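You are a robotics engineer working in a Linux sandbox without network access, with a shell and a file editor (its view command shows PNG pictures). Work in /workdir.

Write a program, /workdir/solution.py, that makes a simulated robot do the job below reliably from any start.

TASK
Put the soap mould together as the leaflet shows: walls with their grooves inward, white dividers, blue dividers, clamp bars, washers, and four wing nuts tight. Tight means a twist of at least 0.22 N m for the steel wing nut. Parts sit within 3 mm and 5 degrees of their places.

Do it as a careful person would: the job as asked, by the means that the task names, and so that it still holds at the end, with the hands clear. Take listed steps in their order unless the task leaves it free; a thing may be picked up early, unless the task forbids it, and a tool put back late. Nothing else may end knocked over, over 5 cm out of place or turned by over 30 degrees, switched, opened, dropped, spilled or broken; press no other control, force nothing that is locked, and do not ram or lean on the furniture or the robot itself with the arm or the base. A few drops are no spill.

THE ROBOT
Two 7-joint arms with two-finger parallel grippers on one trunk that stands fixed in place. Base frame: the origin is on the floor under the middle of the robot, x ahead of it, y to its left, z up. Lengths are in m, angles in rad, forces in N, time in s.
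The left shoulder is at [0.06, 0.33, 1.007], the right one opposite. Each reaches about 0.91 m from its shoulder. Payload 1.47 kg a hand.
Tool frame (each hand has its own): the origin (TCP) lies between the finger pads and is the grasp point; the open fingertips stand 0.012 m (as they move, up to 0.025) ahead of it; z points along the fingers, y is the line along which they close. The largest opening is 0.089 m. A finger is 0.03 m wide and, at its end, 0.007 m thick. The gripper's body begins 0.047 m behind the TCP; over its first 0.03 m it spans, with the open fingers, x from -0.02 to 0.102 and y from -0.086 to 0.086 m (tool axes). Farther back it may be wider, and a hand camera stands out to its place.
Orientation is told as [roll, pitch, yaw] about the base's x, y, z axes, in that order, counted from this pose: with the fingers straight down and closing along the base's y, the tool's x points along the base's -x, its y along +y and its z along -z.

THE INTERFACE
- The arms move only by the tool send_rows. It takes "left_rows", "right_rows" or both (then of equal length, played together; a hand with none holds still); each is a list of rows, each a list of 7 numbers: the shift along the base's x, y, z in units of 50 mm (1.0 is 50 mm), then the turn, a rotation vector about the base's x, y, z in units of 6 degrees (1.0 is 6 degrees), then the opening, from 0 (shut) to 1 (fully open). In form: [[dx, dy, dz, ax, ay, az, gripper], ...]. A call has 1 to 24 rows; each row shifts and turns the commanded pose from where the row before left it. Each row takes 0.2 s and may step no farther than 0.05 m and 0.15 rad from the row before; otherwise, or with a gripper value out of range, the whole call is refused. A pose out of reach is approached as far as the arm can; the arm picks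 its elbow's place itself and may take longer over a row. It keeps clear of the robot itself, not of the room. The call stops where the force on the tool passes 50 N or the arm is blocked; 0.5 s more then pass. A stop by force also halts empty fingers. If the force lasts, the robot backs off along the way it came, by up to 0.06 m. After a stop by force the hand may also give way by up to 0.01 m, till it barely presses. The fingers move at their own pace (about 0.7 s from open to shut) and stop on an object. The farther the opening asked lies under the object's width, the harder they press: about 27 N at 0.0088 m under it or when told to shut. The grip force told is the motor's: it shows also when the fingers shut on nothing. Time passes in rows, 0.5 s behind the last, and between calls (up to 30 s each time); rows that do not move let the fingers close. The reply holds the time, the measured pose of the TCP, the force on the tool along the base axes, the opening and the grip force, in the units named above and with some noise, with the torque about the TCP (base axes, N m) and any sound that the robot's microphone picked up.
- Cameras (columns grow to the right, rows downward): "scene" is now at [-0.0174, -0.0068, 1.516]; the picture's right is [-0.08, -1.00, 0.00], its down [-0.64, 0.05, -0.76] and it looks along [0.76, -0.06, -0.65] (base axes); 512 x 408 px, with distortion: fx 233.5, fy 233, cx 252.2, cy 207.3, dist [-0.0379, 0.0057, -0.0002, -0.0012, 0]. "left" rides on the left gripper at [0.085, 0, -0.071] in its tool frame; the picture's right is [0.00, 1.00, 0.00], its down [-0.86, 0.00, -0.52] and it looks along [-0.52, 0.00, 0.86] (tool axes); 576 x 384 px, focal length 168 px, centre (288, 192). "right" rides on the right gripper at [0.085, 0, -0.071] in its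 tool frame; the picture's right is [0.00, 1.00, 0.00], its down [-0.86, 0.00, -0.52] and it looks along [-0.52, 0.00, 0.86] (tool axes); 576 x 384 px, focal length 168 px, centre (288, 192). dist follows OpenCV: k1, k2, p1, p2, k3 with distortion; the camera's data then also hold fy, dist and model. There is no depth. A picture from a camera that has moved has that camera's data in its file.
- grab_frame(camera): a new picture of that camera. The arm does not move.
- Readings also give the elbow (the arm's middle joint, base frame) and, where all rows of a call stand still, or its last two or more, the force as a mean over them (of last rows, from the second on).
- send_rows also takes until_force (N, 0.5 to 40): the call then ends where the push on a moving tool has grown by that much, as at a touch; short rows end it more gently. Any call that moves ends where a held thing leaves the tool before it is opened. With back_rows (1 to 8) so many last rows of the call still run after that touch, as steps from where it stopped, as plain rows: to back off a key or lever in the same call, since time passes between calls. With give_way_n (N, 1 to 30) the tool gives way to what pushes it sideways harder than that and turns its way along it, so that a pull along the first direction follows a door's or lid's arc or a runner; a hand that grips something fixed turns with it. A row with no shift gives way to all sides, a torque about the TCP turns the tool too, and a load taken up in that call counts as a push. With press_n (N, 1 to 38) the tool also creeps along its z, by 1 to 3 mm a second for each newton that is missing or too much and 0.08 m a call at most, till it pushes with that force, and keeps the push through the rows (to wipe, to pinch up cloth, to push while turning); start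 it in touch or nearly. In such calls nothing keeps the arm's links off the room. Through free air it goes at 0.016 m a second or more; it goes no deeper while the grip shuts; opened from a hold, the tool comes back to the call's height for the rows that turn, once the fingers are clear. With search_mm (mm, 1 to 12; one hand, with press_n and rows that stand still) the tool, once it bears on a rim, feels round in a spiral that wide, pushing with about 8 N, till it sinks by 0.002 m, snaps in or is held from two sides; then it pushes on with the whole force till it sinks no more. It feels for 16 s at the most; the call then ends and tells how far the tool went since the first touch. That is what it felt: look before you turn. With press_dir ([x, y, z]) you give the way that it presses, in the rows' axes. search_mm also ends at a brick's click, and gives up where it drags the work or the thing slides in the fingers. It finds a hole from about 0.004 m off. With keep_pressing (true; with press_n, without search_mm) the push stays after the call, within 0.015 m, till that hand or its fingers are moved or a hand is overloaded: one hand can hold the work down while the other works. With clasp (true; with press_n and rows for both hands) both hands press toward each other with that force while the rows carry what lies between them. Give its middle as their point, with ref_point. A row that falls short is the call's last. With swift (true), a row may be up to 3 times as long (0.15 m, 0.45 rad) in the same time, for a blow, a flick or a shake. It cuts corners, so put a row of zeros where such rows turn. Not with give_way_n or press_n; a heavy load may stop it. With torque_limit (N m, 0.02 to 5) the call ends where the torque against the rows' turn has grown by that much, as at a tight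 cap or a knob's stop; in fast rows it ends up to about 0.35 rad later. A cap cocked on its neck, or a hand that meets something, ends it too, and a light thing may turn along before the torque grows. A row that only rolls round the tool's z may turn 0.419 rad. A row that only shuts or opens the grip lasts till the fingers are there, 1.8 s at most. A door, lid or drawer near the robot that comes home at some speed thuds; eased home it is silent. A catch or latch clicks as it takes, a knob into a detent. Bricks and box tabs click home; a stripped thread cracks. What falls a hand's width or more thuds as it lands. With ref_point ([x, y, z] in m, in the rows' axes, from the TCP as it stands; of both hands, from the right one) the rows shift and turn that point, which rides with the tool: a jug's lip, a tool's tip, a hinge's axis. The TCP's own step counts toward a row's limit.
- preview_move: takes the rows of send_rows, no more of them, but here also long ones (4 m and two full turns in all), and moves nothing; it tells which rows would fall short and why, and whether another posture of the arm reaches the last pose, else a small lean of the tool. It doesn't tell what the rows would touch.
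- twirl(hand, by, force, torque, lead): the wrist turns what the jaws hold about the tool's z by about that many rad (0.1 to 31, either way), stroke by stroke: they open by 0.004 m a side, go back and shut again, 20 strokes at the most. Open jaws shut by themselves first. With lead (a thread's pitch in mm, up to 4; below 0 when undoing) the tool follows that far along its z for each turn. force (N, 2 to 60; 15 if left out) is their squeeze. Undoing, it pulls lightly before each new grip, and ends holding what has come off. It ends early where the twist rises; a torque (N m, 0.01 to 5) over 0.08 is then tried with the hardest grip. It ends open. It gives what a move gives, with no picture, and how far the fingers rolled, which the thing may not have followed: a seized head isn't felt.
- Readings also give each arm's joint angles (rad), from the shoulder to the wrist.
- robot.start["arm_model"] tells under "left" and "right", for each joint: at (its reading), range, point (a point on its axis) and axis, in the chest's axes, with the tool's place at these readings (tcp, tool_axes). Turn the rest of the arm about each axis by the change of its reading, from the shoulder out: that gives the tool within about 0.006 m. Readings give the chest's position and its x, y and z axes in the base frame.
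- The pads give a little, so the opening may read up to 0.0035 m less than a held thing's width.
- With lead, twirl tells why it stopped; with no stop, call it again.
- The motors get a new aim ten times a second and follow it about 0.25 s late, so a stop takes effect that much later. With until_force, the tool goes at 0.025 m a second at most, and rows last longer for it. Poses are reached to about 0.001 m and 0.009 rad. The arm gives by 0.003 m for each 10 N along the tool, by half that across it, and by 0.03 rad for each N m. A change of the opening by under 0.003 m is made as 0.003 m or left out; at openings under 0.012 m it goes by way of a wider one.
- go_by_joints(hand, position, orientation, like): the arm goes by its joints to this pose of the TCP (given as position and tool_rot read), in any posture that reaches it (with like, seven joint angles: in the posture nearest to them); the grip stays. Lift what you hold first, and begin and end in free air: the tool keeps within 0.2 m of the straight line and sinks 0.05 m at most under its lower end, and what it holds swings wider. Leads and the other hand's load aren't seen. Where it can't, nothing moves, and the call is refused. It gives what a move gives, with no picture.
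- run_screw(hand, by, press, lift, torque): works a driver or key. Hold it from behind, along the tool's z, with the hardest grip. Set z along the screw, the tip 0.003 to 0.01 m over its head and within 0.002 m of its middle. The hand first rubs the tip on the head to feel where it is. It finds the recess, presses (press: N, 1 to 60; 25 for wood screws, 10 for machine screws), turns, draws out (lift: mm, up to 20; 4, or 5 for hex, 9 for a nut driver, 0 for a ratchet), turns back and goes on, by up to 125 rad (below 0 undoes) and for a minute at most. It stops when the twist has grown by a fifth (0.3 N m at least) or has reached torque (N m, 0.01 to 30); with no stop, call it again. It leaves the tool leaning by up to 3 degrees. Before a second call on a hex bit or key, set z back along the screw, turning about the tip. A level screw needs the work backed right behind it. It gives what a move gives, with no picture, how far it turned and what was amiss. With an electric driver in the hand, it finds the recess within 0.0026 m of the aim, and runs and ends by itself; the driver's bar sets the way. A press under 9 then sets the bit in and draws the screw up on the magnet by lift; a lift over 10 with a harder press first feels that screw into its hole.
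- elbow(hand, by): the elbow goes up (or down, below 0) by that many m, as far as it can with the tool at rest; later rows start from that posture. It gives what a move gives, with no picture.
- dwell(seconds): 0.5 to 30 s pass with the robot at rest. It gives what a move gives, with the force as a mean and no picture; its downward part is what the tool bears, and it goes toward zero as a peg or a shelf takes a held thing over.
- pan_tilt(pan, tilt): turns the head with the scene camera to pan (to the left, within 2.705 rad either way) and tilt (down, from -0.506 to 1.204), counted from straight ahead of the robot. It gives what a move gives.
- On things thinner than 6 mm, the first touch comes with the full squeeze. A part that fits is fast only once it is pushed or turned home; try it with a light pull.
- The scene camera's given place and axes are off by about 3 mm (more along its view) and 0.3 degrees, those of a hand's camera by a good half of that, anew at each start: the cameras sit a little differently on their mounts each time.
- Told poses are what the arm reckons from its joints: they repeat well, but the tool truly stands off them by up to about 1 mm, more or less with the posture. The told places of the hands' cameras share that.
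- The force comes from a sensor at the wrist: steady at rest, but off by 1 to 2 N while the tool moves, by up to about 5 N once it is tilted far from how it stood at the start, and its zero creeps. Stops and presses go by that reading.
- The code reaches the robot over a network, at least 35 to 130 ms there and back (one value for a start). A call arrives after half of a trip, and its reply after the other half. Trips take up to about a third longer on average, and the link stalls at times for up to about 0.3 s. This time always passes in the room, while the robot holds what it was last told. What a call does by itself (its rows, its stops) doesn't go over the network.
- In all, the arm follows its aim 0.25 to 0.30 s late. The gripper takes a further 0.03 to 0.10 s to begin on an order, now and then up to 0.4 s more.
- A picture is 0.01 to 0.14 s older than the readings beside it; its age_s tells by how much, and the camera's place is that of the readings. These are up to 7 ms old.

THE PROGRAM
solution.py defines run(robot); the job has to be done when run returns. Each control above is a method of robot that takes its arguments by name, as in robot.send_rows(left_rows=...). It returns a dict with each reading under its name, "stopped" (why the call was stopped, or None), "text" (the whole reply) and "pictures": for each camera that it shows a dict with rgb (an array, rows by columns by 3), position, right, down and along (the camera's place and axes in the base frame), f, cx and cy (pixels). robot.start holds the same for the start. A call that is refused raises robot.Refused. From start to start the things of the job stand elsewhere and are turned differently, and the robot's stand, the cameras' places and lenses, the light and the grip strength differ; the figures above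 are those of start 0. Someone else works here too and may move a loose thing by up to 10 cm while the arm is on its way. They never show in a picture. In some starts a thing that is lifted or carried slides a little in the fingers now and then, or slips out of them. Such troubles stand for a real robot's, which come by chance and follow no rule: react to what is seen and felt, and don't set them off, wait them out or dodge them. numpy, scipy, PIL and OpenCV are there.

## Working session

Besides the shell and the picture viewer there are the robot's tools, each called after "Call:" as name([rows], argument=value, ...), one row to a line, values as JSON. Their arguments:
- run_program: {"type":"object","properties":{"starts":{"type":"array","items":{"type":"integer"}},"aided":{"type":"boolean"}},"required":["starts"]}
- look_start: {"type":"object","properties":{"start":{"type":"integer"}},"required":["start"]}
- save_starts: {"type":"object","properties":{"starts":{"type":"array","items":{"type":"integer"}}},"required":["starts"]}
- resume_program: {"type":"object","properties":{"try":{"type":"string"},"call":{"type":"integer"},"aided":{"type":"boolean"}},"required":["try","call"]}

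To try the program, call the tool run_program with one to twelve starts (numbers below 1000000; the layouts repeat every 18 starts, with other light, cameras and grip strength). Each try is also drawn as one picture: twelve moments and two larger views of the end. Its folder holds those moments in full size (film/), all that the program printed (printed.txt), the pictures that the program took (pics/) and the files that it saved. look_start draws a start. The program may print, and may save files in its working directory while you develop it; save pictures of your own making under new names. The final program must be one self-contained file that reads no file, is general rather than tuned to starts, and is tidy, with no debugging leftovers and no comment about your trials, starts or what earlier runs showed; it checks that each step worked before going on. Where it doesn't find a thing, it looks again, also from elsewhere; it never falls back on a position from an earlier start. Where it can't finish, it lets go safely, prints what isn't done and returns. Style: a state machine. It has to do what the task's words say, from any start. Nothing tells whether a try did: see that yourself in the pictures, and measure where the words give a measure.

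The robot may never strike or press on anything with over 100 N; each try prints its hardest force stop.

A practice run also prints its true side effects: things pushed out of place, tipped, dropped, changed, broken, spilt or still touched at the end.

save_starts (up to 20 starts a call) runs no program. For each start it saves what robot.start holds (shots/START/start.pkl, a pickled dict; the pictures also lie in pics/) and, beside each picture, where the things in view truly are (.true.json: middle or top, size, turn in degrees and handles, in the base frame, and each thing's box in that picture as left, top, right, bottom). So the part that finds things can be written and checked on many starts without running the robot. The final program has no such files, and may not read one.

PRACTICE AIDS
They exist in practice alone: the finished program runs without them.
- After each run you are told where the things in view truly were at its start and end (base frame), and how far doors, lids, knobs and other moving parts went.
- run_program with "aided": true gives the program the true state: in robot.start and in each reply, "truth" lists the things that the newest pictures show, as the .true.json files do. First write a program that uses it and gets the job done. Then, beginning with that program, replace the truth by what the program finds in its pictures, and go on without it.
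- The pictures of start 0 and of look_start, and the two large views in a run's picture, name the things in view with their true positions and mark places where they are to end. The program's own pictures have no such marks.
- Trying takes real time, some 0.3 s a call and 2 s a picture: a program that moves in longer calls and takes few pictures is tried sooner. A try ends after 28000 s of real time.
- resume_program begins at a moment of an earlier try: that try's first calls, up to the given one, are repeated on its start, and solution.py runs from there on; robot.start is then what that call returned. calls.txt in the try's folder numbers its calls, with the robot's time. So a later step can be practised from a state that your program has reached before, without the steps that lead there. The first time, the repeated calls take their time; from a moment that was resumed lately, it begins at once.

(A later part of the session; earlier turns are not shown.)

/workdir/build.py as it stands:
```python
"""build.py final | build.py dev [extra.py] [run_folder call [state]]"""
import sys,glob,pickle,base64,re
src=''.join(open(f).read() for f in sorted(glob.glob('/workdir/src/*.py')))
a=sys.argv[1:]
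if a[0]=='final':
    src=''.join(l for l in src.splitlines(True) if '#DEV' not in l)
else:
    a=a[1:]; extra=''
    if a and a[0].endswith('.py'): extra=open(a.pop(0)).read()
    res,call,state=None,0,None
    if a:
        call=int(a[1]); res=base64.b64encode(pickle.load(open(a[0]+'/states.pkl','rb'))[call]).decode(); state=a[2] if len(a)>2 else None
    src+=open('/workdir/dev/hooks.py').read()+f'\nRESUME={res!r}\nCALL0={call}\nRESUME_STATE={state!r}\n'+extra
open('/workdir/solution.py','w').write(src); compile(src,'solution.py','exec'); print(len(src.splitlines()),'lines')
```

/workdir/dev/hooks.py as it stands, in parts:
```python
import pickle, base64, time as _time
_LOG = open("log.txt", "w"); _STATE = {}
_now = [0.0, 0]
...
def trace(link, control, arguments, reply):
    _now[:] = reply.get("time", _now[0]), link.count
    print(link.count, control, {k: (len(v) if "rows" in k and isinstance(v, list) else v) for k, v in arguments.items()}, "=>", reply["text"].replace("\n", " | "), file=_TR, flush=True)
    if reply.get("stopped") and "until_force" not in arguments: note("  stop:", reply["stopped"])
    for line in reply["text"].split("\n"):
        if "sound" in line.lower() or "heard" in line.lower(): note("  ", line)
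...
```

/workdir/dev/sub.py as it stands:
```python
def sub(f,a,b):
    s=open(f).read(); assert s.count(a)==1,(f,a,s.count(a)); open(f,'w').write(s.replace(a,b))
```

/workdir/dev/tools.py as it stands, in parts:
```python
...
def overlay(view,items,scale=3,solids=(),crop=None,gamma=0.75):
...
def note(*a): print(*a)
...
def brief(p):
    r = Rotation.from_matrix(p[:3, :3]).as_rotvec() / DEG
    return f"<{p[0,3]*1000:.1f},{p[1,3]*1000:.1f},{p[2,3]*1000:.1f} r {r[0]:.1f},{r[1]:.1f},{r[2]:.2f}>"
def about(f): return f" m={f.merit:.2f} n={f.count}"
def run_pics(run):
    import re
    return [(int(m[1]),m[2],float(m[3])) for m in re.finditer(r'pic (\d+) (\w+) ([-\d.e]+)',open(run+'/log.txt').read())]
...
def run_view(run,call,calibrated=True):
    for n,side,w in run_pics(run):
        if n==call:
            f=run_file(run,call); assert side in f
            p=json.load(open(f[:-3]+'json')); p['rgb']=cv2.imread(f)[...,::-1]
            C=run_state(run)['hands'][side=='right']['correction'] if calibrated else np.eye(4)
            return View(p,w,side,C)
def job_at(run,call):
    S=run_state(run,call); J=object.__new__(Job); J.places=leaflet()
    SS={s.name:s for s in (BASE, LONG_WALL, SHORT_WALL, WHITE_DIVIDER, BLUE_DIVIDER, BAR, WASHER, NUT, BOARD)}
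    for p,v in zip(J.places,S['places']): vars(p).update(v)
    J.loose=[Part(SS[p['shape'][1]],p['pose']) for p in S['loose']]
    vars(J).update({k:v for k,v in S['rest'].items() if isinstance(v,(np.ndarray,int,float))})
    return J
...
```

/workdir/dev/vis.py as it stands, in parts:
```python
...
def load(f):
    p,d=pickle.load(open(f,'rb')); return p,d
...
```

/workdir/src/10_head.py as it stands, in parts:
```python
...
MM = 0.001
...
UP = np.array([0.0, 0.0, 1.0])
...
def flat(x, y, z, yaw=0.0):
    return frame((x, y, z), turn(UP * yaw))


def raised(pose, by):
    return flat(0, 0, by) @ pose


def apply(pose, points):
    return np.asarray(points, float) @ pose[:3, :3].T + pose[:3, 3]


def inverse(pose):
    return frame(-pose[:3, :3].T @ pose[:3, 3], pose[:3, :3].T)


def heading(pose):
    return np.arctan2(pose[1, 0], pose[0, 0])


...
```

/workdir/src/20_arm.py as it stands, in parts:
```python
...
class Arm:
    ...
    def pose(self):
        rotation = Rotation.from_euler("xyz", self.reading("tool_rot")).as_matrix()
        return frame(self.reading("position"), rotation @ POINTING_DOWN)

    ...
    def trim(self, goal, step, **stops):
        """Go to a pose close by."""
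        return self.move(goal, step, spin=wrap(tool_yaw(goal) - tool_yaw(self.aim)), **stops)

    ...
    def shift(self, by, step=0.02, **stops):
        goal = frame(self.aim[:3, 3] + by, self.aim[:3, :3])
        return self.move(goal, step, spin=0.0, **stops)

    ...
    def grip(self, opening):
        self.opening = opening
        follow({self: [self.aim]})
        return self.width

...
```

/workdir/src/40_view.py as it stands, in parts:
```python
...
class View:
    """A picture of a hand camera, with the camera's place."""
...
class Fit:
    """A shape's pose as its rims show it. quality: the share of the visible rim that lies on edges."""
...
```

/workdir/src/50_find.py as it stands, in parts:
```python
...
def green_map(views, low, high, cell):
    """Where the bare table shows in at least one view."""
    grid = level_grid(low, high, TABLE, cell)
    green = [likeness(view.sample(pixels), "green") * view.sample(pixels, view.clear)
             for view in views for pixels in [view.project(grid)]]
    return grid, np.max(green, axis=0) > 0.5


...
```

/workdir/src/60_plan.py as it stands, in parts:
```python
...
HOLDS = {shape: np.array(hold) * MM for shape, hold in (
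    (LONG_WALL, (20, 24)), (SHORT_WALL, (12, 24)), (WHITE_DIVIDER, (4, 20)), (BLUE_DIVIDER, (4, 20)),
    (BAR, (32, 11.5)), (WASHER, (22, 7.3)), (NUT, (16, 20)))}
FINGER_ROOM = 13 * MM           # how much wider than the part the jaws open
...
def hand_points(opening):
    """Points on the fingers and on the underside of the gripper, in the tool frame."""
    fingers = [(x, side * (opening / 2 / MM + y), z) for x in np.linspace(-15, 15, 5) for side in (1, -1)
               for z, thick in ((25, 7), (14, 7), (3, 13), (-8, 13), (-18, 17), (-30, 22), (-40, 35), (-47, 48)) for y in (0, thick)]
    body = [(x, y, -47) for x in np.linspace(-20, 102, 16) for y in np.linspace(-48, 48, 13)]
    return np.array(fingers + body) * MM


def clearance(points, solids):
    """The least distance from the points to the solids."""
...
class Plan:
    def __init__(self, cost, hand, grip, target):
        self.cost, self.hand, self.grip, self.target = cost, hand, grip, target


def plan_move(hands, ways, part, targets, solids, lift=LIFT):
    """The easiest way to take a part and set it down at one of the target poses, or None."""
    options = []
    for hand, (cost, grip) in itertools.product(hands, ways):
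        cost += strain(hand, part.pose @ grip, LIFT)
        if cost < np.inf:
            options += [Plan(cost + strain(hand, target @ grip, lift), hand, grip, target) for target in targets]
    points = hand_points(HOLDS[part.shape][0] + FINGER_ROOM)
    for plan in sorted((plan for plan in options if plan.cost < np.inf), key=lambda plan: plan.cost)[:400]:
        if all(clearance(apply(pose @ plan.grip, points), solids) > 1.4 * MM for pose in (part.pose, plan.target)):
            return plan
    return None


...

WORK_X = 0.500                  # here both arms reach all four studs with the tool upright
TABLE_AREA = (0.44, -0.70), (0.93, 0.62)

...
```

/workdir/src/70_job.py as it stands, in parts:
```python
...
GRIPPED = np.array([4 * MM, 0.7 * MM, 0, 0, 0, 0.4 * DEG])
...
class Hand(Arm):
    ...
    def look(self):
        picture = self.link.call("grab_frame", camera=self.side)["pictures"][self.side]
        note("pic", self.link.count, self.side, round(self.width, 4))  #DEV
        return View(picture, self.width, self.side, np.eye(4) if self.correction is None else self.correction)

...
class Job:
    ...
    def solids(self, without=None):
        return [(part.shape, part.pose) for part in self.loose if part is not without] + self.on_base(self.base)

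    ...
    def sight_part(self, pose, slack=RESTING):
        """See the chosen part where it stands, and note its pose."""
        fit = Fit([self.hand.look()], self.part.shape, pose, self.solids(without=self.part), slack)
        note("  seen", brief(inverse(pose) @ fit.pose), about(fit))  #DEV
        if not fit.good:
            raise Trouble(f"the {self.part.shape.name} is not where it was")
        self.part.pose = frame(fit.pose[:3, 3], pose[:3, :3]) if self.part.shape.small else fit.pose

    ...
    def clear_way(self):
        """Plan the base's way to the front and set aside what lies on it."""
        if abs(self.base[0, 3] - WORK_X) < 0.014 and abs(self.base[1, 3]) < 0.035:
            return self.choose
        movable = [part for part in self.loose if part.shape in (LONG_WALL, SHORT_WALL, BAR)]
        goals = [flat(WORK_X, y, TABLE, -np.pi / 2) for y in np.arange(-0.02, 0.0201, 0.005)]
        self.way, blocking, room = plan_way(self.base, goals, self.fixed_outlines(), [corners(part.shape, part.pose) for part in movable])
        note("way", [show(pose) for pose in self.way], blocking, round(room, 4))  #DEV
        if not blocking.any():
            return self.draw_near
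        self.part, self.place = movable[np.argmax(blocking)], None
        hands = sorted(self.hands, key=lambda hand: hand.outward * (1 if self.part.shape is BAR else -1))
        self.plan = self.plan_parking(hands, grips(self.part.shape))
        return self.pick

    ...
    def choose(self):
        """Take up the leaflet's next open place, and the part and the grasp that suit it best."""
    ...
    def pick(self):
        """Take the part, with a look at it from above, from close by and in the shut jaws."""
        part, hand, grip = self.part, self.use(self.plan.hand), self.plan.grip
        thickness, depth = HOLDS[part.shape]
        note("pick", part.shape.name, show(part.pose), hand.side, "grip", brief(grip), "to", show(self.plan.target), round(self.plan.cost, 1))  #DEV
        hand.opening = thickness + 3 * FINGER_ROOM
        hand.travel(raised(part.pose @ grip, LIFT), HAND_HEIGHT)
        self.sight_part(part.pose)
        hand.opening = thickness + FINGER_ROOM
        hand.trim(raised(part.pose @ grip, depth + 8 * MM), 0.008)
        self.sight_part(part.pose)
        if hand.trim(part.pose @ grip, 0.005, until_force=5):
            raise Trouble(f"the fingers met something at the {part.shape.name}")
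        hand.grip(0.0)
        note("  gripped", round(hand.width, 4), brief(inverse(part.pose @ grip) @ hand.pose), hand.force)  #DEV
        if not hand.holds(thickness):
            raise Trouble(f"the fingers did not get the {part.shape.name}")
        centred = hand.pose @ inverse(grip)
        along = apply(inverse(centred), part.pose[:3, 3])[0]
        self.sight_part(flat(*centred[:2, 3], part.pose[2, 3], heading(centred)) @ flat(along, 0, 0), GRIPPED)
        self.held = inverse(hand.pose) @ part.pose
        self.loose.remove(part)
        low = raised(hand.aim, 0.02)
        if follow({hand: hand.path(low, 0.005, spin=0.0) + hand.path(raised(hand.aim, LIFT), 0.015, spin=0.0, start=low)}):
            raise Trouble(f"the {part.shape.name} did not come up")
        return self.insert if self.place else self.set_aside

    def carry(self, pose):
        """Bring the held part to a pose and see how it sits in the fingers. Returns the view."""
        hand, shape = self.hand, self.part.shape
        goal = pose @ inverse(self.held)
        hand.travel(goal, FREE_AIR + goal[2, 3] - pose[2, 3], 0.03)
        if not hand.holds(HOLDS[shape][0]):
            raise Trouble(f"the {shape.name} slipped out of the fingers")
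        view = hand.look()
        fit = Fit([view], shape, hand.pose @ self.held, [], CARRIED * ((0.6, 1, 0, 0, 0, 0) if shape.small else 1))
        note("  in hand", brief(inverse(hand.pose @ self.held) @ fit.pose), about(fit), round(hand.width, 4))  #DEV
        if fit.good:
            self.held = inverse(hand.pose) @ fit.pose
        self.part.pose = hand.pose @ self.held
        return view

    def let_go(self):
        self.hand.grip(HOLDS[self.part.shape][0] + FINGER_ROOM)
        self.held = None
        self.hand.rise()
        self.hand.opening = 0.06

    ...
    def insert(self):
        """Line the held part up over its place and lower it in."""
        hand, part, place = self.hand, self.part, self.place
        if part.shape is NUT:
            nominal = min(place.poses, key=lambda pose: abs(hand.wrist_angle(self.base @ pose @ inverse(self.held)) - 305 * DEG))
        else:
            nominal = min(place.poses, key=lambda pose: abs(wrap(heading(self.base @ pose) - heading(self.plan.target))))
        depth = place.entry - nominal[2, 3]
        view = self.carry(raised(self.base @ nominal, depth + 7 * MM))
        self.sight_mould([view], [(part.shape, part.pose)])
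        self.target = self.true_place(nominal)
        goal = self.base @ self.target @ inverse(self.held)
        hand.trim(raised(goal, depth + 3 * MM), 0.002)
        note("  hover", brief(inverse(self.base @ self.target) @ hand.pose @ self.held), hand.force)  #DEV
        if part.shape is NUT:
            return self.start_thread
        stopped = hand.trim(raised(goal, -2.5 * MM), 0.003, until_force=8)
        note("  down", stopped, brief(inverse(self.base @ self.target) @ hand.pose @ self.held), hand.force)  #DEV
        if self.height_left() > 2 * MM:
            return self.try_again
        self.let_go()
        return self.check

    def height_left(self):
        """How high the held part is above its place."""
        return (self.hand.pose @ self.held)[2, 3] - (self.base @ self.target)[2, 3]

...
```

```bash
cd /workdir && W=200 ./lg 016_start27 400 | head -75; grep -n "^8[3-6] " runs/016_start27/trace.txt | cut -c1-900
```

```text
[5 15s] untwist right [0.534, -0.279, -0.792, 2.232, -0.223, 1.121, -0.141] [-0.312, -0.192, -0.01, 2.239, -0.002, 1.094, -0.323] <0.2,0.1,-0.0 r 0.1,0.1,0.01>
[27 37s] survey (719.8,-44.9,740.0 -91.40) m=0.73 n=1426
[30 48s] untwist left [0.525, -0.279, -0.785, 2.234, -0.213, 1.117, -0.148] [-0.314, -0.19, -0.01, 2.236, 0.0, 1.098, -0.326] <-0.0,-0.1,0.7 r -0.2,-0.2,0.06>
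[38 64s] calibrated left <0.7,-0.5,-0.4 r 0.1,-0.1,-0.15> 0.85
[41 69s] untwist right [0.405, -0.248, -0.677, 2.234, -0.173, 1.108, -0.18] [-0.302, -0.194, -0.019, 2.239, -0.003, 1.094, -0.321] <-0.1,0.1,-0.1 r -0.0,0.1,-0.08>
[49 84s] calibrated right <-0.6,-2.3,-0.3 r -0.1,0.1,0.15> 0.94
[49 84s] mould (721.7,-45.0,740.0 -91.37) moved <-0.0,1.9,0.0 r 0.0,0.0,0.02>  m=0.80 n=1421
[49 84s] way ['(721.7,-45.0,740.0 -91.37)', '(500.0,0.0,740.0 -90.00)'] [0.0, 1.0, 1.0, 1.0, 0.0, 0.0] 0.02
[50 119s] pick long wall (683.6,141.3,740.0 175.80) left grip <0.0,0.0,46.0 r 0.0,180.0,0.00> to (600.0,510.0,740.0 150.00) 2.1
[52 123s]   seen <0.0,0.1,0.0 r 0.0,0.0,-0.00>  m=0.91 n=149
[54 124s]   seen <0.2,0.1,0.0 r 0.0,0.0,0.03>  m=0.95 n=137
[56 127s]   gripped 0.02 <-0.1,0.2,-0.1 r 0.1,0.0,0.22> [-0.4, 0.4, 0.1]
[57 127s]   seen <-0.1,0.0,0.0 r 0.0,0.0,0.10>  m=0.62 n=47
[60 135s]   in hand <0.6,0.1,-0.2 r 0.0,-0.3,0.03>  m=0.69 n=47 0.02
[61 137s]   set down touch@6 <0.0,-0.1,-0.2 r 0.1,-0.3,0.13> [0.4, 0.0, 0.1]
[64 140s]   seen <-1.1,-0.5,0.0 r 0.0,0.0,0.09>  m=0.89 n=149
[64 140s] way ['(721.7,-45.0,740.0 -91.37)', '(500.0,0.0,740.0 -90.00)'] [0.0, 1.0, 1.0, 0.0, 0.0, 0.0] 0.02
[65 143s] pick clamp bar (509.6,-117.2,740.0 105.30) right grip <0.0,0.0,28.0 r 180.0,-0.0,0.00> to (500.0,-570.0,740.0 -90.00) 4.9
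[67 147s]   seen <1.0,-0.6,0.0 r 0.0,0.0,-0.03>  m=0.98 n=96
[69 148s]   seen <-0.4,0.3,0.0 r 0.0,0.0,-0.02>  m=0.76 n=96
[71 151s]   gripped 0.032 <-0.3,-0.3,-0.8 r 0.0,0.0,-0.03> [-0.1, 0.0, 1.0]
[72 151s]   seen <-0.0,0.1,0.0 r 0.0,0.0,-0.06>  m=0.80 n=80
[76 161s]   in hand <-1.0,-0.6,-0.2 r -0.0,0.0,-0.01>  m=0.55 n=80 0.032
[77 164s]   set down touch@6 <0.2,0.3,0.1 r 0.0,0.2,-0.16> [-0.5, 0.3, 1.0]
[80 166s]   seen <0.8,0.1,0.0 r 0.0,0.0,-0.12>  m=0.89 n=96
[80 166s] way ['(721.7,-45.0,740.0 -91.37)', '(500.0,0.0,740.0 -90.00)'] [0.0, 1.0, 0.0, 0.0, 0.0, 0.0] 0.02
[80 166s] pick clamp bar (581.9,-50.2,740.0 90.16) right grip <0.0,0.0,28.0 r 180.0,-0.0,0.00> to (580.0,-550.0,740.0 -90.00) 4.5
[83 174s]   seen <0.7,0.3,0.0 r 0.0,0.0,-0.09>  m=0.93 n=96
[85 176s]   seen <0.1,-0.4,0.0 r 0.0,0.0,0.00>  m=0.84 n=96
[86 178s] TROUBLE the fingers met something at the clamp bar
[110 206s] survey (721.6,-44.9,740.0 -91.39) m=0.81 n=1426
[110 206s] mould (721.6,-44.9,740.0 -91.39) moved <-0.0,-0.0,0.0 r 0.0,0.0,0.00>  m=0.81 n=1429
[110 206s] way ['(721.6,-44.9,740.0 -91.39)', '(500.0,0.0,740.0 -90.00)'] [0.0, 0.0, 1.0, 0.0, 0.0, 0.0] 0.02
[110 206s] pick clamp bar (581.7,-50.2,740.0 90.07) right grip <0.0,0.0,28.0 r 180.0,-0.0,0.00> to (580.0,-550.0,740.0 -90.00) 4.5
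[112 240s]   seen <0.3,-0.0,0.0 r 0.0,0.0,-0.03>  m=0.92 n=96
[114 242s]   seen <0.7,-0.2,0.0 r 0.0,0.0,0.02>  m=0.86 n=96
[115 243s] TROUBLE the fingers met something at the clamp bar
[118 249s] untwist left [0.55, -0.286, -0.808, 2.236, -0.229, 1.117, -0.136] [-0.298, -0.192, -0.023, 2.238, -0.007, 1.096, -0.321] <0.0,-0.0,0.2 r 0.0,-0.1,0.06>
[141 274s] survey (721.8,-45.2,740.0 -91.38) m=0.84 n=1381
[141 274s] mould (721.8,-45.2,740.0 -91.38) moved <-0.0,0.0,0.0 r 0.0,0.0,-0.00>  m=0.84 n=1384
[141 274s] way ['(721.8,-45.2,740.0 -91.38)', '(500.0,0.0,740.0 -90.00)'] [0.0, 0.0, 0.0, 1.0, 0.0, 0.0] 0.02
[141 274s] pick clamp bar (582.0,-50.2,740.0 90.12) right grip <0.0,0.0,28.0 r 180.0,-0.0,0.00> to (580.0,-550.0,740.0 -90.00) 4.5
[143 308s]   seen <1.1,0.3,0.0 r 0.0,0.0,-0.08>  m=0.96 n=96
[145 310s]   seen <-0.3,-0.1,0.0 r 0.0,0.0,0.01>  m=0.83 n=96
[146 311s] TROUBLE the fingers met something at the clamp bar
[170 339s] survey (721.8,-44.9,740.0 -91.35) m=0.83 n=1385
[170 339s] mould (721.8,-44.9,740.0 -91.35) moved <-0.0,0.0,0.0 r 0.0,0.0,0.00>  m=0.83 n=1386
[170 339s] way ['(721.8,-44.9,740.0 -91.35)', '(500.0,0.0,740.0 -90.00)'] [0.0, 0.0, 1.0, 0.0, 0.0, 0.0] 0.02
[170 339s] pick clamp bar (581.8,-50.2,740.0 90.07) right grip <0.0,0.0,28.0 r 180.0,-0.0,0.00> to (580.0,-550.0,740.0 -90.00) 4.5
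[172 373s]   seen <1.0,0.2,0.0 r 0.0,0.0,0.02>  m=0.95 n=96
[174 375s]   seen <0.2,-0.2,0.0 r 0.0,0.0,0.04>  m=0.83 n=96
[175 376s] TROUBLE the fingers met something at the clamp bar
[178 382s] untwist left [0.689, -0.335, -0.927, 2.231, -0.291, 1.136, -0.08] [-0.305, -0.194, -0.016, 2.241, -0.003, 1.094, -0.318] <-0.1,0.6,0.4 r 0.1,-0.1,-0.03>
[199 405s] untwist right [0.78, -0.382, -0.995, 2.229, -0.351, 1.15, -0.031] [-0.3, -0.194, -0.021, 2.239, -0.005, 1.096, -0.319] <0.2,-0.1,-0.4 r 0.0,-0.0,-0.08>
[203 410s] survey (721.6,-45.0,740.0 -91.35) m=0.83 n=1421
[203 410s] mould (721.6,-45.0,740.0 -91.35) moved <0.0,-0.0,0.0 r 0.0,0.0,-0.00>  m=0.83 n=1423
[203 410s] way ['(721.6,-45.0,740.0 -91.35)', '(500.0,0.0,740.0 -90.00)'] [0.0, 0.0, 0.0, 1.0, 0.0, 0.0] 0.02
[203 410s] pick clamp bar (581.9,-50.2,740.0 90.11) right grip <0.0,0.0,28.0 r 180.0,-0.0,0.00> to (580.0,-550.0,740.0 -90.00) 4.5
[205 444s]   seen <0.8,0.2,0.0 r 0.0,0.0,0.04>  m=0.96 n=96
[207 446s]   seen <0.2,-0.2,0.0 r 0.0,0.0,-0.05>  m=0.87 n=96
[209 448s]   gripped 0.032 <0.5,-0.5,-0.4 r 0.0,0.3,-0.01> [0.2, 0.0, 0.7]
[210 448s]   seen <-0.3,0.4,0.0 r 0.0,0.0,-0.08>  m=0.85 n=78
[214 458s]   in hand <-0.8,-0.5,-0.1 r 0.0,-0.1,0.02>  m=0.57 n=78 0.032
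[215 460s]   set down touch@6 <-0.1,0.2,-0.0 r 0.1,-0.1,0.00> [0.3, 0.1, 0.8]
[218 463s]   seen <-0.1,-0.3,0.0 r 0.0,0.0,0.14>  m=0.92 n=96
[241 490s] survey (721.7,-45.0,740.0 -91.39) m=0.85 n=1423
[241 490s] mould (721.7,-45.0,740.0 -91.40) moved <0.0,0.0,0.0 r 0.0,0.0,-0.00>  m=0.84 n=1423
[241 490s] way ['(721.7,-45.0,740.0 -91.40)', '(500.0,0.0,740.0 -90.00)'] [0.0, 0.0, 0.0, 0.0, 0.0, 0.0] 0.02
[244 526s] untwist left [0.78, -0.384, -0.997, 2.229, -0.347, 1.15, -0.035] [-0.304, -0.192, -0.019, 2.239, 0.0, 1.096, -0.323] <-0.2,0.1,0.4 r -0.2,-0.1,-0.02>
[246 530s] mould (720.9,-45.4,740.0 -91.37) moved <0.4,-0.8,0.0 r 0.0,0.0,0.03>  m=0.99 n=179
[250 535s] mould (721.6,-44.9,740.0 -91.33) moved <-0.6,0.7,0.0 r 0.0,0.0,0.04>  m=0.78 n=302
[254 551s] slid None [2.0, -1.5, -0.7] [2.4, -2.1, 0.8]
[259 558s] mould (504.8,-2.8,740.0 -91.30) moved <1.4,2.7,0.0 r 0.0,0.0,-1.30>  m=0.98 n=173
[259 558s] pick long wall (645.7,204.8,740.0 -173.72) left grip <0.0,0.0,46.0 r 0.0,180.0,0.00> to (585.1,-4.6,759.6 88.70) 2.7
[261 561s]   seen <0.4,0.6,0.0 r 0.0,0.0,-0.03>  m=0.90 n=149
83:83 grab_frame {'camera': 'right'} => taken
84:84 send_rows {'right_rows': 6} => time: 175.9 | left_position: [0.45, 0.46, 0.9692] | left_tool_rot: [0.002, 0.002, 3.14] | left_contact_force: [0.0, 0.0, 0.0] | left_ft_torque: [0.0, 0.01, 0.0] | left_width: 0.0596 | left_gripper_force: 0.1 | left_joint angles: [-0.019, -0.202, -0.286, 2.243, -0.061, 1.094, -0.274] | left_elbow: [0.0499, 0.345, 1.3042] | right_position: [0.5811, -0.0494, 0.787] | right_tool_rot: [-0.002, 0.0, -1.567] | right_contact_force: [-0.3, 0.7, 0.6] | right_ft_torque: [-0.1, -0.02, 0.01] | right_width: 0.0452 | right_gripper_force: 0.1 | right_joint angles: [-0.084, 0.773, 0.709, 1.674, -0.604, 0.927, -0.712] | right_elbow: [0.2948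, -0.3149, 1.189] | right joints allow a turn about the tool's z of: [4.712, -2.618] | chest position: [-0.0001, -0.0001, 1.007] | chest axes: [[1.0, 0.0, 0.0], [0.0, 1.0, 0.0], [0.0, 0.0, 1.0]] | head pan, tilt: [0.044, 0.846]
85:85 grab_frame {'camera': 'right'} => taken
86:86 send_rows {'right_rows': 4, 'until_force': 5} => time: 177.5 | left_position: [0.45, 0.4599, 0.9692] | left_tool_rot: [0.002, 0.002, 3.14] | left_contact_force: [-0.1, -0.1, -0.1] | left_ft_torque: [0.01, -0.01, 0.0] | left_width: 0.0596 | left_gripper_force: 0.0 | left_joint angles: [-0.019, -0.202, -0.286, 2.243, -0.061, 1.094, -0.274] | left_elbow: [0.0499, 0.345, 1.3042] | right_position: [0.5823, -0.0499, 0.7757] | right_tool_rot: [0.005, 0.0, -1.569] | right_contact_force: [-0.3, 0.5, 0.6] | right_ft_torque: [-0.08, -0.02, 0.01] | right_width: 0.0452 | right_gripper_force: 0.1 | right_joint angles: [-0.073, 0.791, 0.691, 1.677, -0.62, 0.901, -0.703] | right_elbow: [0.2981, -0.3139, 1.1839] | right joints allow a turn about the tool's z of: [4.712, -2.618] | chest position: [-0.0001, -0.0001, 1.007] | chest axes: [[1.0, 0.0, 0.0], [0.0, 1.0, 0.0], [0.0, 0.0, 1.0]] | head pan, 
```

```bash
cd /workdir && for c in 86 115 146 175 208; do grep "^$c " runs/016_start27/trace.txt | tr '|' '\n' | grep -v "left_\|chest\|head\|elbow\|joint" | tr '\n' '|' | cut -c1-700; echo; done
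cat > /tmp/v.py <<'E'
exec(open('/workdir/dev/tools.py').read())
r='runs/016_start27'
v=run_view(r,85); J=job_at(r,85)
cv2.imwrite('/tmp/a.png',overlay(v,J.solids(),2))
E
python /tmp/v.py
```

```text
86 send_rows {'right_rows': 4, 'until_force': 5} => time: 177.5 | right_position: [0.5823, -0.0499, 0.7757] | right_tool_rot: [0.005, 0.0, -1.569] | right_contact_force: [-0.3, 0.5, 0.6] | right_ft_torque: [-0.08, -0.02, 0.01] | right_width: 0.0452 | right_gripper_force: 0.1 | stopped in row 4 (right hand): the force on the tool changed by as much as was asked; the commanded pose now lies on the row's line, as far along as the tool got|

115 send_rows {'right_rows': 4, 'until_force': 5} => time: 243.4 | right_position: [0.5827, -0.0491, 0.7755] | right_tool_rot: [0.007, 0.0, -1.572] | right_contact_force: [0.0, -0.2, 0.7] | right_ft_torque: [0.02, -0.03, -0.01] | right_width: 0.0448 | right_gripper_force: 0.4 | stopped in row 4 (right hand): the force on the tool changed by as much as was asked; the commanded pose now lies on the row's line, as far along as the tool got|

146 send_rows {'right_rows': 4, 'until_force': 5} => time: 311.3 | right_position: [0.5823, -0.0489, 0.7758] | right_tool_rot: [0.002, 0.002, -1.567] | right_contact_force: [-0.1, -0.2, 1.0] | right_ft_torque: [0.02, -0.04, -0.01] | right_width: 0.0448 | right_gripper_force: 0.1 | stopped in row 4 (right hand): the force on the tool changed by as much as was asked; the commanded pose now lies on the row's line, as far along as the tool got|

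175 send_rows {'right_rows': 4, 'until_force': 5} => time: 376.2 | right_position: [0.5826, -0.049, 0.776] | right_tool_rot: [0.001, -0.002, -1.573] | right_contact_force: [-0.3, 0.2, 1.6] | right_ft_torque: [-0.02, -0.04, -0.01] | right_width: 0.0445 | right_gripper_force: 0.3 | stopped in row 4 (right hand): the force on the tool changed by as much as was asked; the commanded pose now lies on the row's line, as far along as the tool got|

208 send_rows {'right_rows': 4, 'until_force': 5} => time: 447.1 | right_position: [0.5811, -0.0487, 0.7682] | right_tool_rot: [0.0, 0.003, -1.569] | right_contact_force: [0.3, 0.2, 0.6] | right_ft_torque: [-0.04, 0.06, 0.02] | right_width: 0.0448 | right_gripper_force: 0.1 |
```

View /tmp/a.png

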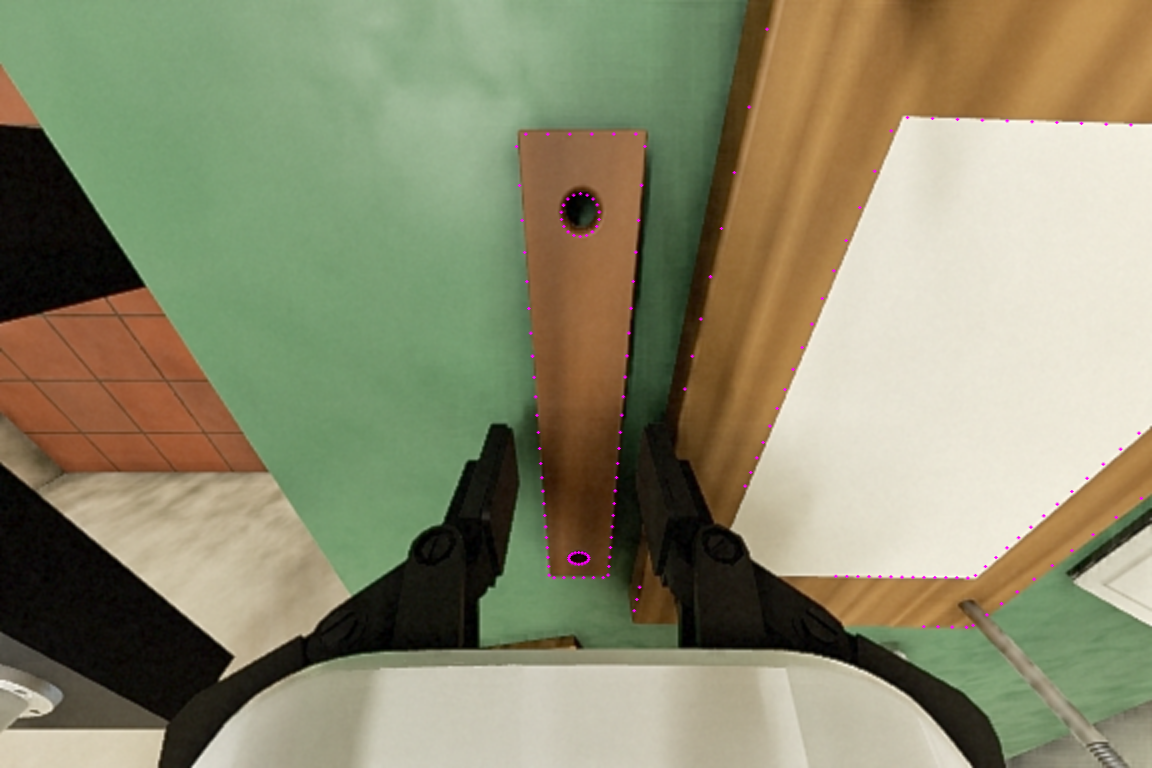

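```bash
cd /workdir && cat > /tmp/v.py <<'E'
exec(open('/workdir/dev/tools.py').read())
for s in (18,19,20,27):
    r=f'runs/016_start{s}'
    P=run_pics(r)[:12]
    V=[run_view(r,n) for n,_,_ in P]
    grid,bare=green_map(V,(0.36,-0.6),(0.52,0.6),1*MM)
    first=grid[0,np.argmax(ndimage.binary_opening(bare,np.ones((3,3))),axis=1),0]
    print(s,[round(float(np.median(first[i:i+100]))*1000,1) for i in range(0,1200,100)])
E
python /tmp/v.py; python - <<'E'
import json,glob
t=json.load(open(glob.glob('/workdir/shots/0/pics/*scene.true.json')[0]))
print(t.keys())
for x in t['things']: print({k:v for k,v in x.items() if k!='box'})
E
```

```text
18 [433.0, 431.0, 430.0, 430.0, 428.0, 426.0, 418.0, 424.0, 430.0, 430.0, 432.0, 432.0]
19 [432.0, 431.0, 429.0, 431.0, 429.0, 428.0, 428.0, 428.0, 431.0, 432.0, 434.0, 435.0]
20 [431.0, 431.0, 429.5, 431.0, 427.0, 427.0, 428.0, 428.0, 432.0, 433.0, 434.0, 434.0]
27 [432.0, 431.0, 430.0, 430.0, 428.0, 426.5, 422.0, 426.0, 431.0, 431.0, 431.0, 431.0]
dict_keys(['time_s', 'things'])
{'name': 'mould base', 'centre': [0.763, -0.046, 0.789], 'size': [0.296, 0.208, 0.099], 'yaw': -93.0, 'tilt': 0, 'foot_top_z': [0.74, 0.839]}
{'name': 'long mould wall', 'centre': [0.716, 0.149, 0.762], 'size': [0.268, 0.02, 0.045], 'yaw': 176.0, 'tilt': 0, 'foot_top_z': [0.74, 0.785]}
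{'name': 'short mould wall', 'centre': [0.739, 0.264, 0.762], 'size': [0.148, 0.012, 0.045], 'yaw': 161.0, 'tilt': 0, 'foot_top_z': [0.74, 0.785]}
{'name': 'clamp bar', 'centre': [0.48, -0.011, 0.747], 'size': [0.196, 0.032, 0.015], 'yaw': -98.0, 'tilt': 0, 'foot_top_z': [0.74, 0.755]}
{'name': 'long mould wall', 'centre': [0.727, 0.201, 0.762], 'size': [0.268, 0.02, 0.045], 'yaw': 178.0, 'tilt': 0, 'foot_top_z': [0.74, 0.785]}
{'name': 'short mould wall', 'centre': [0.783, 0.348, 0.762], 'size': [0.148, 0.012, 0.045], 'yaw': -176.0, 'tilt': 0, 'foot_top_z': [0.74, 0.785]}
{'name': 'clamp bar', 'centre': [0.6, 0.009, 0.747], 'size': [0.196, 0.032, 0.015], 'yaw': -101.0, 'tilt': 0, 'foot_top_z': [0.74, 0.755]}
{'name': 'long white divider', 'centre': [0.754, -0.291, 0.775], 'size': [0.194, 0.004, 0.055], 'yaw': -20.0, 'tilt': 0, 'foot_top_z': [0.748, 0.803]}
{'name': 'long white divider', 'centre': [0.74, -0.329, 0.775], 'size': [0.194, 0.004, 0.055], 'yaw': -20.0, 'tilt': 0, 'foot_top_z': [0.748, 0.803]}
{'name': 'short blue divider', 'centre': [0.727, -0.366, 0.775], 'size': [0.148, 0.004, 0.055], 'yaw': -20.0, 'tilt': 0, 'foot_top_z': [0.748, 0.803]}
{'name': 'short blue divider', 'centre': [0.713, -0.404, 0.775], 'size': [0.148, 0.004, 0.055], 'yaw': -20.0, 'tilt': 0, 'foot_top_z': [0.748, 0.803]}
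{'name': 'short blue divider', 'centre': [0.7, -0.442, 0.775], 'size': [0.148, 0.004, 0.055], 'yaw': -20.0, 'tilt': 0, 'foot_top_z': [0.748, 0.803]}
{'name': 'thick washer', 'centre': [0.506, 0.335, 0.752], 'size': [0.022, 0.022, 0.009], 'yaw': -98.0, 'tilt': 0, 'foot_top_z': [0.748, 0.757]}
{'name': 'thick washer', 'centre': [0.564, 0.327, 0.752], 'size': [0.022, 0.022, 0.009], 'yaw': -98.0, 'tilt': 0, 'foot_top_z': [0.748, 0.757]}
{'name': 'thick washer', 'centre': [0.498, 0.276, 0.752], 'size': [0.022, 0.022, 0.009], 'yaw': -98.0, 'tilt': 0, 'foot_top_z': [0.748, 0.757]}
{'name': 'thick washer', 'centre': [0.555, 0.268, 0.752], 'size': [0.022, 0.022, 0.009], 'yaw': -98.0, 'tilt': 0, 'foot_top_z': [0.748, 0.757]}
```

```bash
cd /workdir && cat > /tmp/v.py <<'E'
exec(open('/workdir/dev/tools.py').read())
for s in range(18):
    S=pickle.load(open(f'shots/{s}/start.pkl','rb'))
    out=[]
    for side in ('left','right'):
        v=View(S['pictures'][side],0.089,side,np.eye(4))
        y0=S[side+'_position'][1]
        grid,bare=green_map([v],(0.36,y0-0.25),(0.52,y0+0.25),1*MM)
        first=grid[0,np.argmax(ndimage.binary_opening(bare,np.ones((3,3))),axis=1),0]
        first=first[first>0.361]
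        out.append(np.round(np.percentile(first,[10,30,50])*1000) if len(first) else None)
    print(s,out,S['chest position'])
E
python /tmp/v.py
```

```text
0 [array([420., 425., 425.]), array([389., 422., 423.])] [0.0001, -0.0, 1.0069]
1 [array([428., 430., 430.]), array([387., 423., 424.])] [-0.0001, -0.0001, 1.0069]
2 [array([423., 424., 424.]), array([424., 424., 425.])] [-0.0001, -0.0, 1.0069]
3 [array([423., 424., 424.]), array([407., 427., 427.])] [0.0001, -0.0001, 1.007]
4 [array([419., 421., 421.]), array([380., 419., 421.])] [0.0002, -0.0001, 1.0072]
5 [array([425., 426., 426.]), array([401., 428., 429.])] [-0.0001, 0.0001, 1.0071]
6 [array([424., 424., 425.]), array([423., 424., 424.])] [0.0, -0.0001, 1.0069]
7 [array([421., 421., 422.]), array([396., 425., 426.])] [0.0001, -0.0001, 1.007]
8 [array([423., 423., 423.]), array([405., 430., 430.])] [-0.0, 0.0001, 1.0071]
9 [array([422., 422., 422.]), array([420., 422., 423.])] [0.0001, -0.0001, 1.0069]
10 [array([428., 429., 429.]), array([395., 426., 426.])] [0.0, 0.0002, 1.0068]
11 [array([417., 418., 418.]), array([394., 426., 426.])] [0.0001, -0.0001, 1.0069]
12 [array([421., 422., 422.]), array([420., 421., 422.])] [0.0, 0.0001, 1.0069]
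13 [array([425., 427., 427.]), array([402., 424., 425.])] [-0.0001, -0.0001, 1.0071]
14 [array([428., 430., 430.]), array([403., 425., 425.])] [0.0001, -0.0001, 1.007]
15 [array([424., 426., 426.]), array([403., 427., 428.])] [-0.0001, -0.0, 1.0069]
16 [array([425., 426., 426.]), array([423., 423., 423.])] [0.0001, 0.0001, 1.007]
17 [array([422., 423., 423.]), array([426., 426., 427.])] [0.0, -0.0001, 1.007]
```

```bash
cd /workdir && cat > /tmp/e.py <<'E'
exec(open('dev/sub.py').read())
P='src/60_plan.py'; J='src/70_job.py'
sub(P,'''for z, thick in ((25, 7), (14, 7), (3, 13), (-8, 13), (-18, 17), (-30, 22), (-40, 35), (-47, 48)) for y in (0, thick)]''',
'''for z, thick in ((25, 7), (18, 13), (5, 13), (-8, 14), (-18, 17), (-30, 22), (-40, 35), (-47, 48)) for y in (0, thick)]''')
sub(P,'''        self.cost, self.hand, self.grip, self.target = cost, hand, grip, target
''','''        self.cost, self.hand, self.grip, self.target = cost, hand, grip, target
        self.opening = None
''')
sub(P,'''    points = hand_points(HOLDS[part.shape][0] + FINGER_ROOM)
    for plan in sorted((plan for plan in options if plan.cost < np.inf), key=lambda plan: plan.cost)[:400]:
        if all(clearance(apply(pose @ plan.grip, points), solids) > 1.4 * MM for pose in (part.pose, plan.target)):
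            return plan
    return None
''','''    openings = {opening: hand_points(opening) for opening in HOLDS[part.shape][0] + np.array([1, 0.55]) * FINGER_ROOM}
    for plan in sorted((plan for plan in options if plan.cost < np.inf), key=lambda plan: plan.cost)[:400]:
        for plan.opening, points in openings.items():
            if all(clearance(apply(pose @ plan.grip, points), solids) > 1.4 * MM for pose in (part.pose, plan.target)):
                return plan
    return None
''')
sub(P,'''WORK_X = 0.500                  # here both arms reach all four studs with the tool upright
''','''WORK_X = 0.513                  # here all four studs stand over the table, and both arms reach them upright
''')
sub(J,"if abs(self.base[0, 3] - WORK_X) < 0.014 and abs(self.base[1, 3]) < 0.035:","if -2.5 * MM < self.base[0, 3] - WORK_X < 0.014 and abs(self.base[1, 3]) < 0.035:")
sub(J,'''        hand.opening = thickness + FINGER_ROOM
        hand.trim(raised(part.pose @ grip, depth + 8 * MM), 0.008)''','''        hand.opening = self.plan.opening
        hand.trim(raised(part.pose @ grip, depth + 8 * MM), 0.008)''')
sub(J,'''        self.sight_part(flat(*centred[:2, 3], part.pose[2, 3], heading(centred)) @ flat(along, 0, 0), GRIPPED)
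''','''        part.pose = flat(*centred[:2, 3], part.pose[2, 3], heading(centred)) @ flat(along, 0, 0)
        fit = Fit([hand.look()], part.shape, part.pose, self.solids(without=part), GRIPPED)  #DEV
        note("  in jaws", brief(inverse(part.pose) @ fit.pose), about(fit))  #DEV
''')
sub(J,'''        if fit.good:
            self.held = inverse(hand.pose) @ fit.pose
''','''        if fit.good and np.linalg.norm(fit.pose[:3, 3] - (hand.pose @ self.held)[:3, 3]) > 2.5 * MM:
            self.held = inverse(hand.pose) @ fit.pose
''')
sub(J,"        self.hand.grip(HOLDS[self.part.shape][0] + FINGER_ROOM)\n","        self.hand.grip(self.plan.opening)\n")
sub(J,'''        if self.height_left() > 2 * MM:
            return self.try_again
''','''        if self.height_left() > 2 * MM and self.tries:
            hand.shift(0 * UP, press_n=10, search_mm=4)
            hand.aim = hand.pose
            note("  searched", self.link.readings["text"][-300:], brief(inverse(self.base @ self.target) @ hand.pose @ self.held), hand.force)  #DEV
            hand.shift(-(self.height_left() + 2.5 * MM) * UP, 0.003, until_force=8)
        if self.height_left() > 2 * MM:
            return self.try_again
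''')
sub('dev/hooks.py','''    if reply.get("stopped") and''','''    if reply.get("truth") and control == "grab_frame":
        _TRUTH[link.count] = reply["truth"], {k: v for k, v in link.readings.items() if k not in ("pictures", "truth", "text")}
        pickle.dump(_TRUTH, open("truth.pkl", "wb"))
    if reply.get("stopped") and''')
sub('dev/hooks.py','_STATE = {}','_STATE = {}; _TRUTH = {}')
E
python /tmp/e.py && python build.py dev && cat > /tmp/v.py <<'E'
exec(open('/workdir/dev/tools.py').read())
# planning check with the new finger model on saved states
class L: pass
for run in ('runs/016_start18','runs/016_start27'):
    S=pickle.load(open(run+'/states.pkl','rb'))
    for c in sorted(S):
        s=pickle.loads(S[c])
        if s['state']=='choose':
            J=job_at(run,c); J.hands=[]
            for side in('left','right'):
                h=object.__new__(Hand); h.side=side; h.outward=1 if side=='left' else -1; J.hands.append(h)
            J.base[0,3]=0.517
            J.plan_parking=lambda *a:None
            J.choose()
            p=J.plan
            print(c,J.place and J.place.name,p and (p.hand.side,round(p.cost,1),brief(p.grip),p.opening))
E
python /tmp/v.py
```

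```text
1414 lines
```

```bash
cd /workdir && sed -i "s/if s\['state'\]=='choose':/if s['state']=='pick' and s['rest']['place']:/" /tmp/v.py && python /tmp/v.py | head -40
```

```text
113 far long wall ('left', np.float64(2.4), '<0.0,0.0,46.0 r 0.0,180.0,0.00>', np.float64(0.033))
132 near long wall ('left', np.float64(5.0), '<0.0,0.0,46.0 r 0.0,180.0,0.00>', np.float64(0.033))
151 right short wall ('left', np.float64(5.3), '<0.0,0.0,46.0 r 0.0,180.0,0.00>', np.float64(0.025))
171 left short wall ('left', np.float64(8.4), '<2.2,0.0,47.2 r -0.0,-175.0,-0.00>', np.float64(0.025))
189 far white divider ('right', np.float64(2.6), '<0.0,0.0,60.0 r 0.0,180.0,0.00>', np.float64(0.017))
208 near white divider ('right', np.float64(5.2), '<0.0,0.0,60.0 r 0.0,180.0,0.00>', np.float64(0.017))
226 middle blue divider ('right', np.float64(1.6), '<0.0,0.0,60.0 r 0.0,180.0,0.00>', np.float64(0.017))
244 left blue divider ('right', np.float64(1.9), '<0.0,0.0,60.0 r 0.0,180.0,0.00>', np.float64(0.017))
262 right blue divider ('right', np.float64(1.7), '<0.0,0.0,60.0 r 0.0,180.0,0.00>', np.float64(0.017))
280 left clamp bar ('right', np.float64(3.8), '<0.0,0.0,28.0 r 180.0,-0.0,0.00>', np.float64(0.045))
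304 right clamp bar ('right', np.float64(3.1), '<0.0,0.0,28.0 r 180.0,-0.0,0.00>', np.float64(0.045))
322 far right washer ('left', np.float64(5.6), '<0.0,0.0,26.7 r 180.0,-0.0,0.00>', np.float64(0.035))
355 far right washer ('left', np.float64(5.6), '<0.0,0.0,26.7 r 180.0,-0.0,0.00>', np.float64(0.035))
392 far right washer ('left', np.float64(5.7), '<0.0,0.0,26.7 r 180.0,-0.0,0.00>', np.float64(0.035))
427 far right washer ('left', np.float64(5.7), '<0.0,0.0,26.7 r 180.0,-0.0,0.00>', np.float64(0.035))
464 far right washer ('left', np.float64(5.7), '<0.0,0.0,26.7 r 180.0,-0.0,0.00>', np.float64(0.035))
499 far right washer ('left', np.float64(5.7), '<0.0,0.0,26.7 r 180.0,-0.0,0.00>', np.float64(0.035))
536 far right washer ('left', np.float64(5.6), '<0.0,0.0,26.7 r 180.0,-0.0,0.00>', np.float64(0.035))
555 far left washer ('left', np.float64(0.3), '<0.0,0.0,26.7 r 180.0,-0.0,0.00>', np.float64(0.035))
591 far left washer ('left', np.float64(0.3), '<0.0,0.0,26.7 r 180.0,-0.0,0.00>', np.float64(0.035))
626 far left washer ('left', np.float64(0.3), '<0.0,0.0,26.7 r 180.0,-0.0,0.00>', np.float64(0.035))
663 far left washer ('left', np.float64(0.3), '<0.0,0.0,26.7 r 180.0,-0.0,0.00>', np.float64(0.035))
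698 far left washer ('left', np.float64(0.3), '<0.0,0.0,26.7 r 180.0,-0.0,0.00>', np.float64(0.035))
735 far left washer ('left', np.float64(0.3), '<0.0,0.0,26.7 r 180.0,-0.0,0.00>', np.float64(0.035))
770 far left washer ('left', np.float64(0.3), '<0.0,0.0,26.7 r 180.0,-0.0,0.00>', np.float64(0.035))
259 far long wall ('left', np.float64(2.7), '<0.0,0.0,46.0 r 0.0,180.0,0.00>', np.float64(0.033))
278 near long wall ('left', np.float64(6.2), '<0.0,0.0,46.0 r 0.0,180.0,0.00>', np.float64(0.033))
297 right short wall ('left', np.float64(5.1), '<0.0,0.0,46.0 r 0.0,180.0,0.00>', np.float64(0.025))
317 left short wall ('left', np.float64(1.7), '<0.0,0.0,46.0 r 0.0,180.0,0.00>', np.float64(0.025))
335 far white divider ('right', np.float64(2.9), '<0.0,0.0,60.0 r 180.0,-0.0,0.00>', np.float64(0.017))
356 near white divider ('right', np.float64(5.2), '<0.0,0.0,60.0 r 180.0,-0.0,0.00>', np.float64(0.017))
374 middle blue divider ('right', np.float64(17.4), '<-4.3,0.0,62.2 r 179.3,-0.0,15.69>', np.float64(0.017))
392 left blue divider ('right', np.float64(10.4), '<-2.2,0.0,61.2 r 179.8,-0.0,7.85>', np.float64(0.017))
412 right blue divider ('right', np.float64(26.2), '<-6.5,0.0,63.0 r 178.5,-0.0,23.49>', np.float64(0.01115))
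430 left clamp bar ('right', np.float64(3.7), '<0.0,0.0,28.0 r 0.0,180.0,0.00>', np.float64(0.045))
449 right clamp bar ('right', np.float64(3.1), '<0.0,0.0,28.0 r 0.0,180.0,0.00>', np.float64(0.045))
467 far right washer ('left', np.float64(5.4), '<0.0,0.0,26.7 r 180.0,-0.0,0.00>', np.float64(0.035))
502 far right washer ('left', np.float64(5.5), '<0.0,0.0,26.7 r 180.0,-0.0,0.00>', np.float64(0.035))
539 far right washer ('left', np.float64(5.5), '<0.0,0.0,26.7 r 180.0,-0.0,0.00>', np.float64(0.035))
574 far right washer ('left', np.float64(5.5), '<0.0,0.0,26.7 r 180.0,-0.0,0.00>', np.float64(0.035))
```

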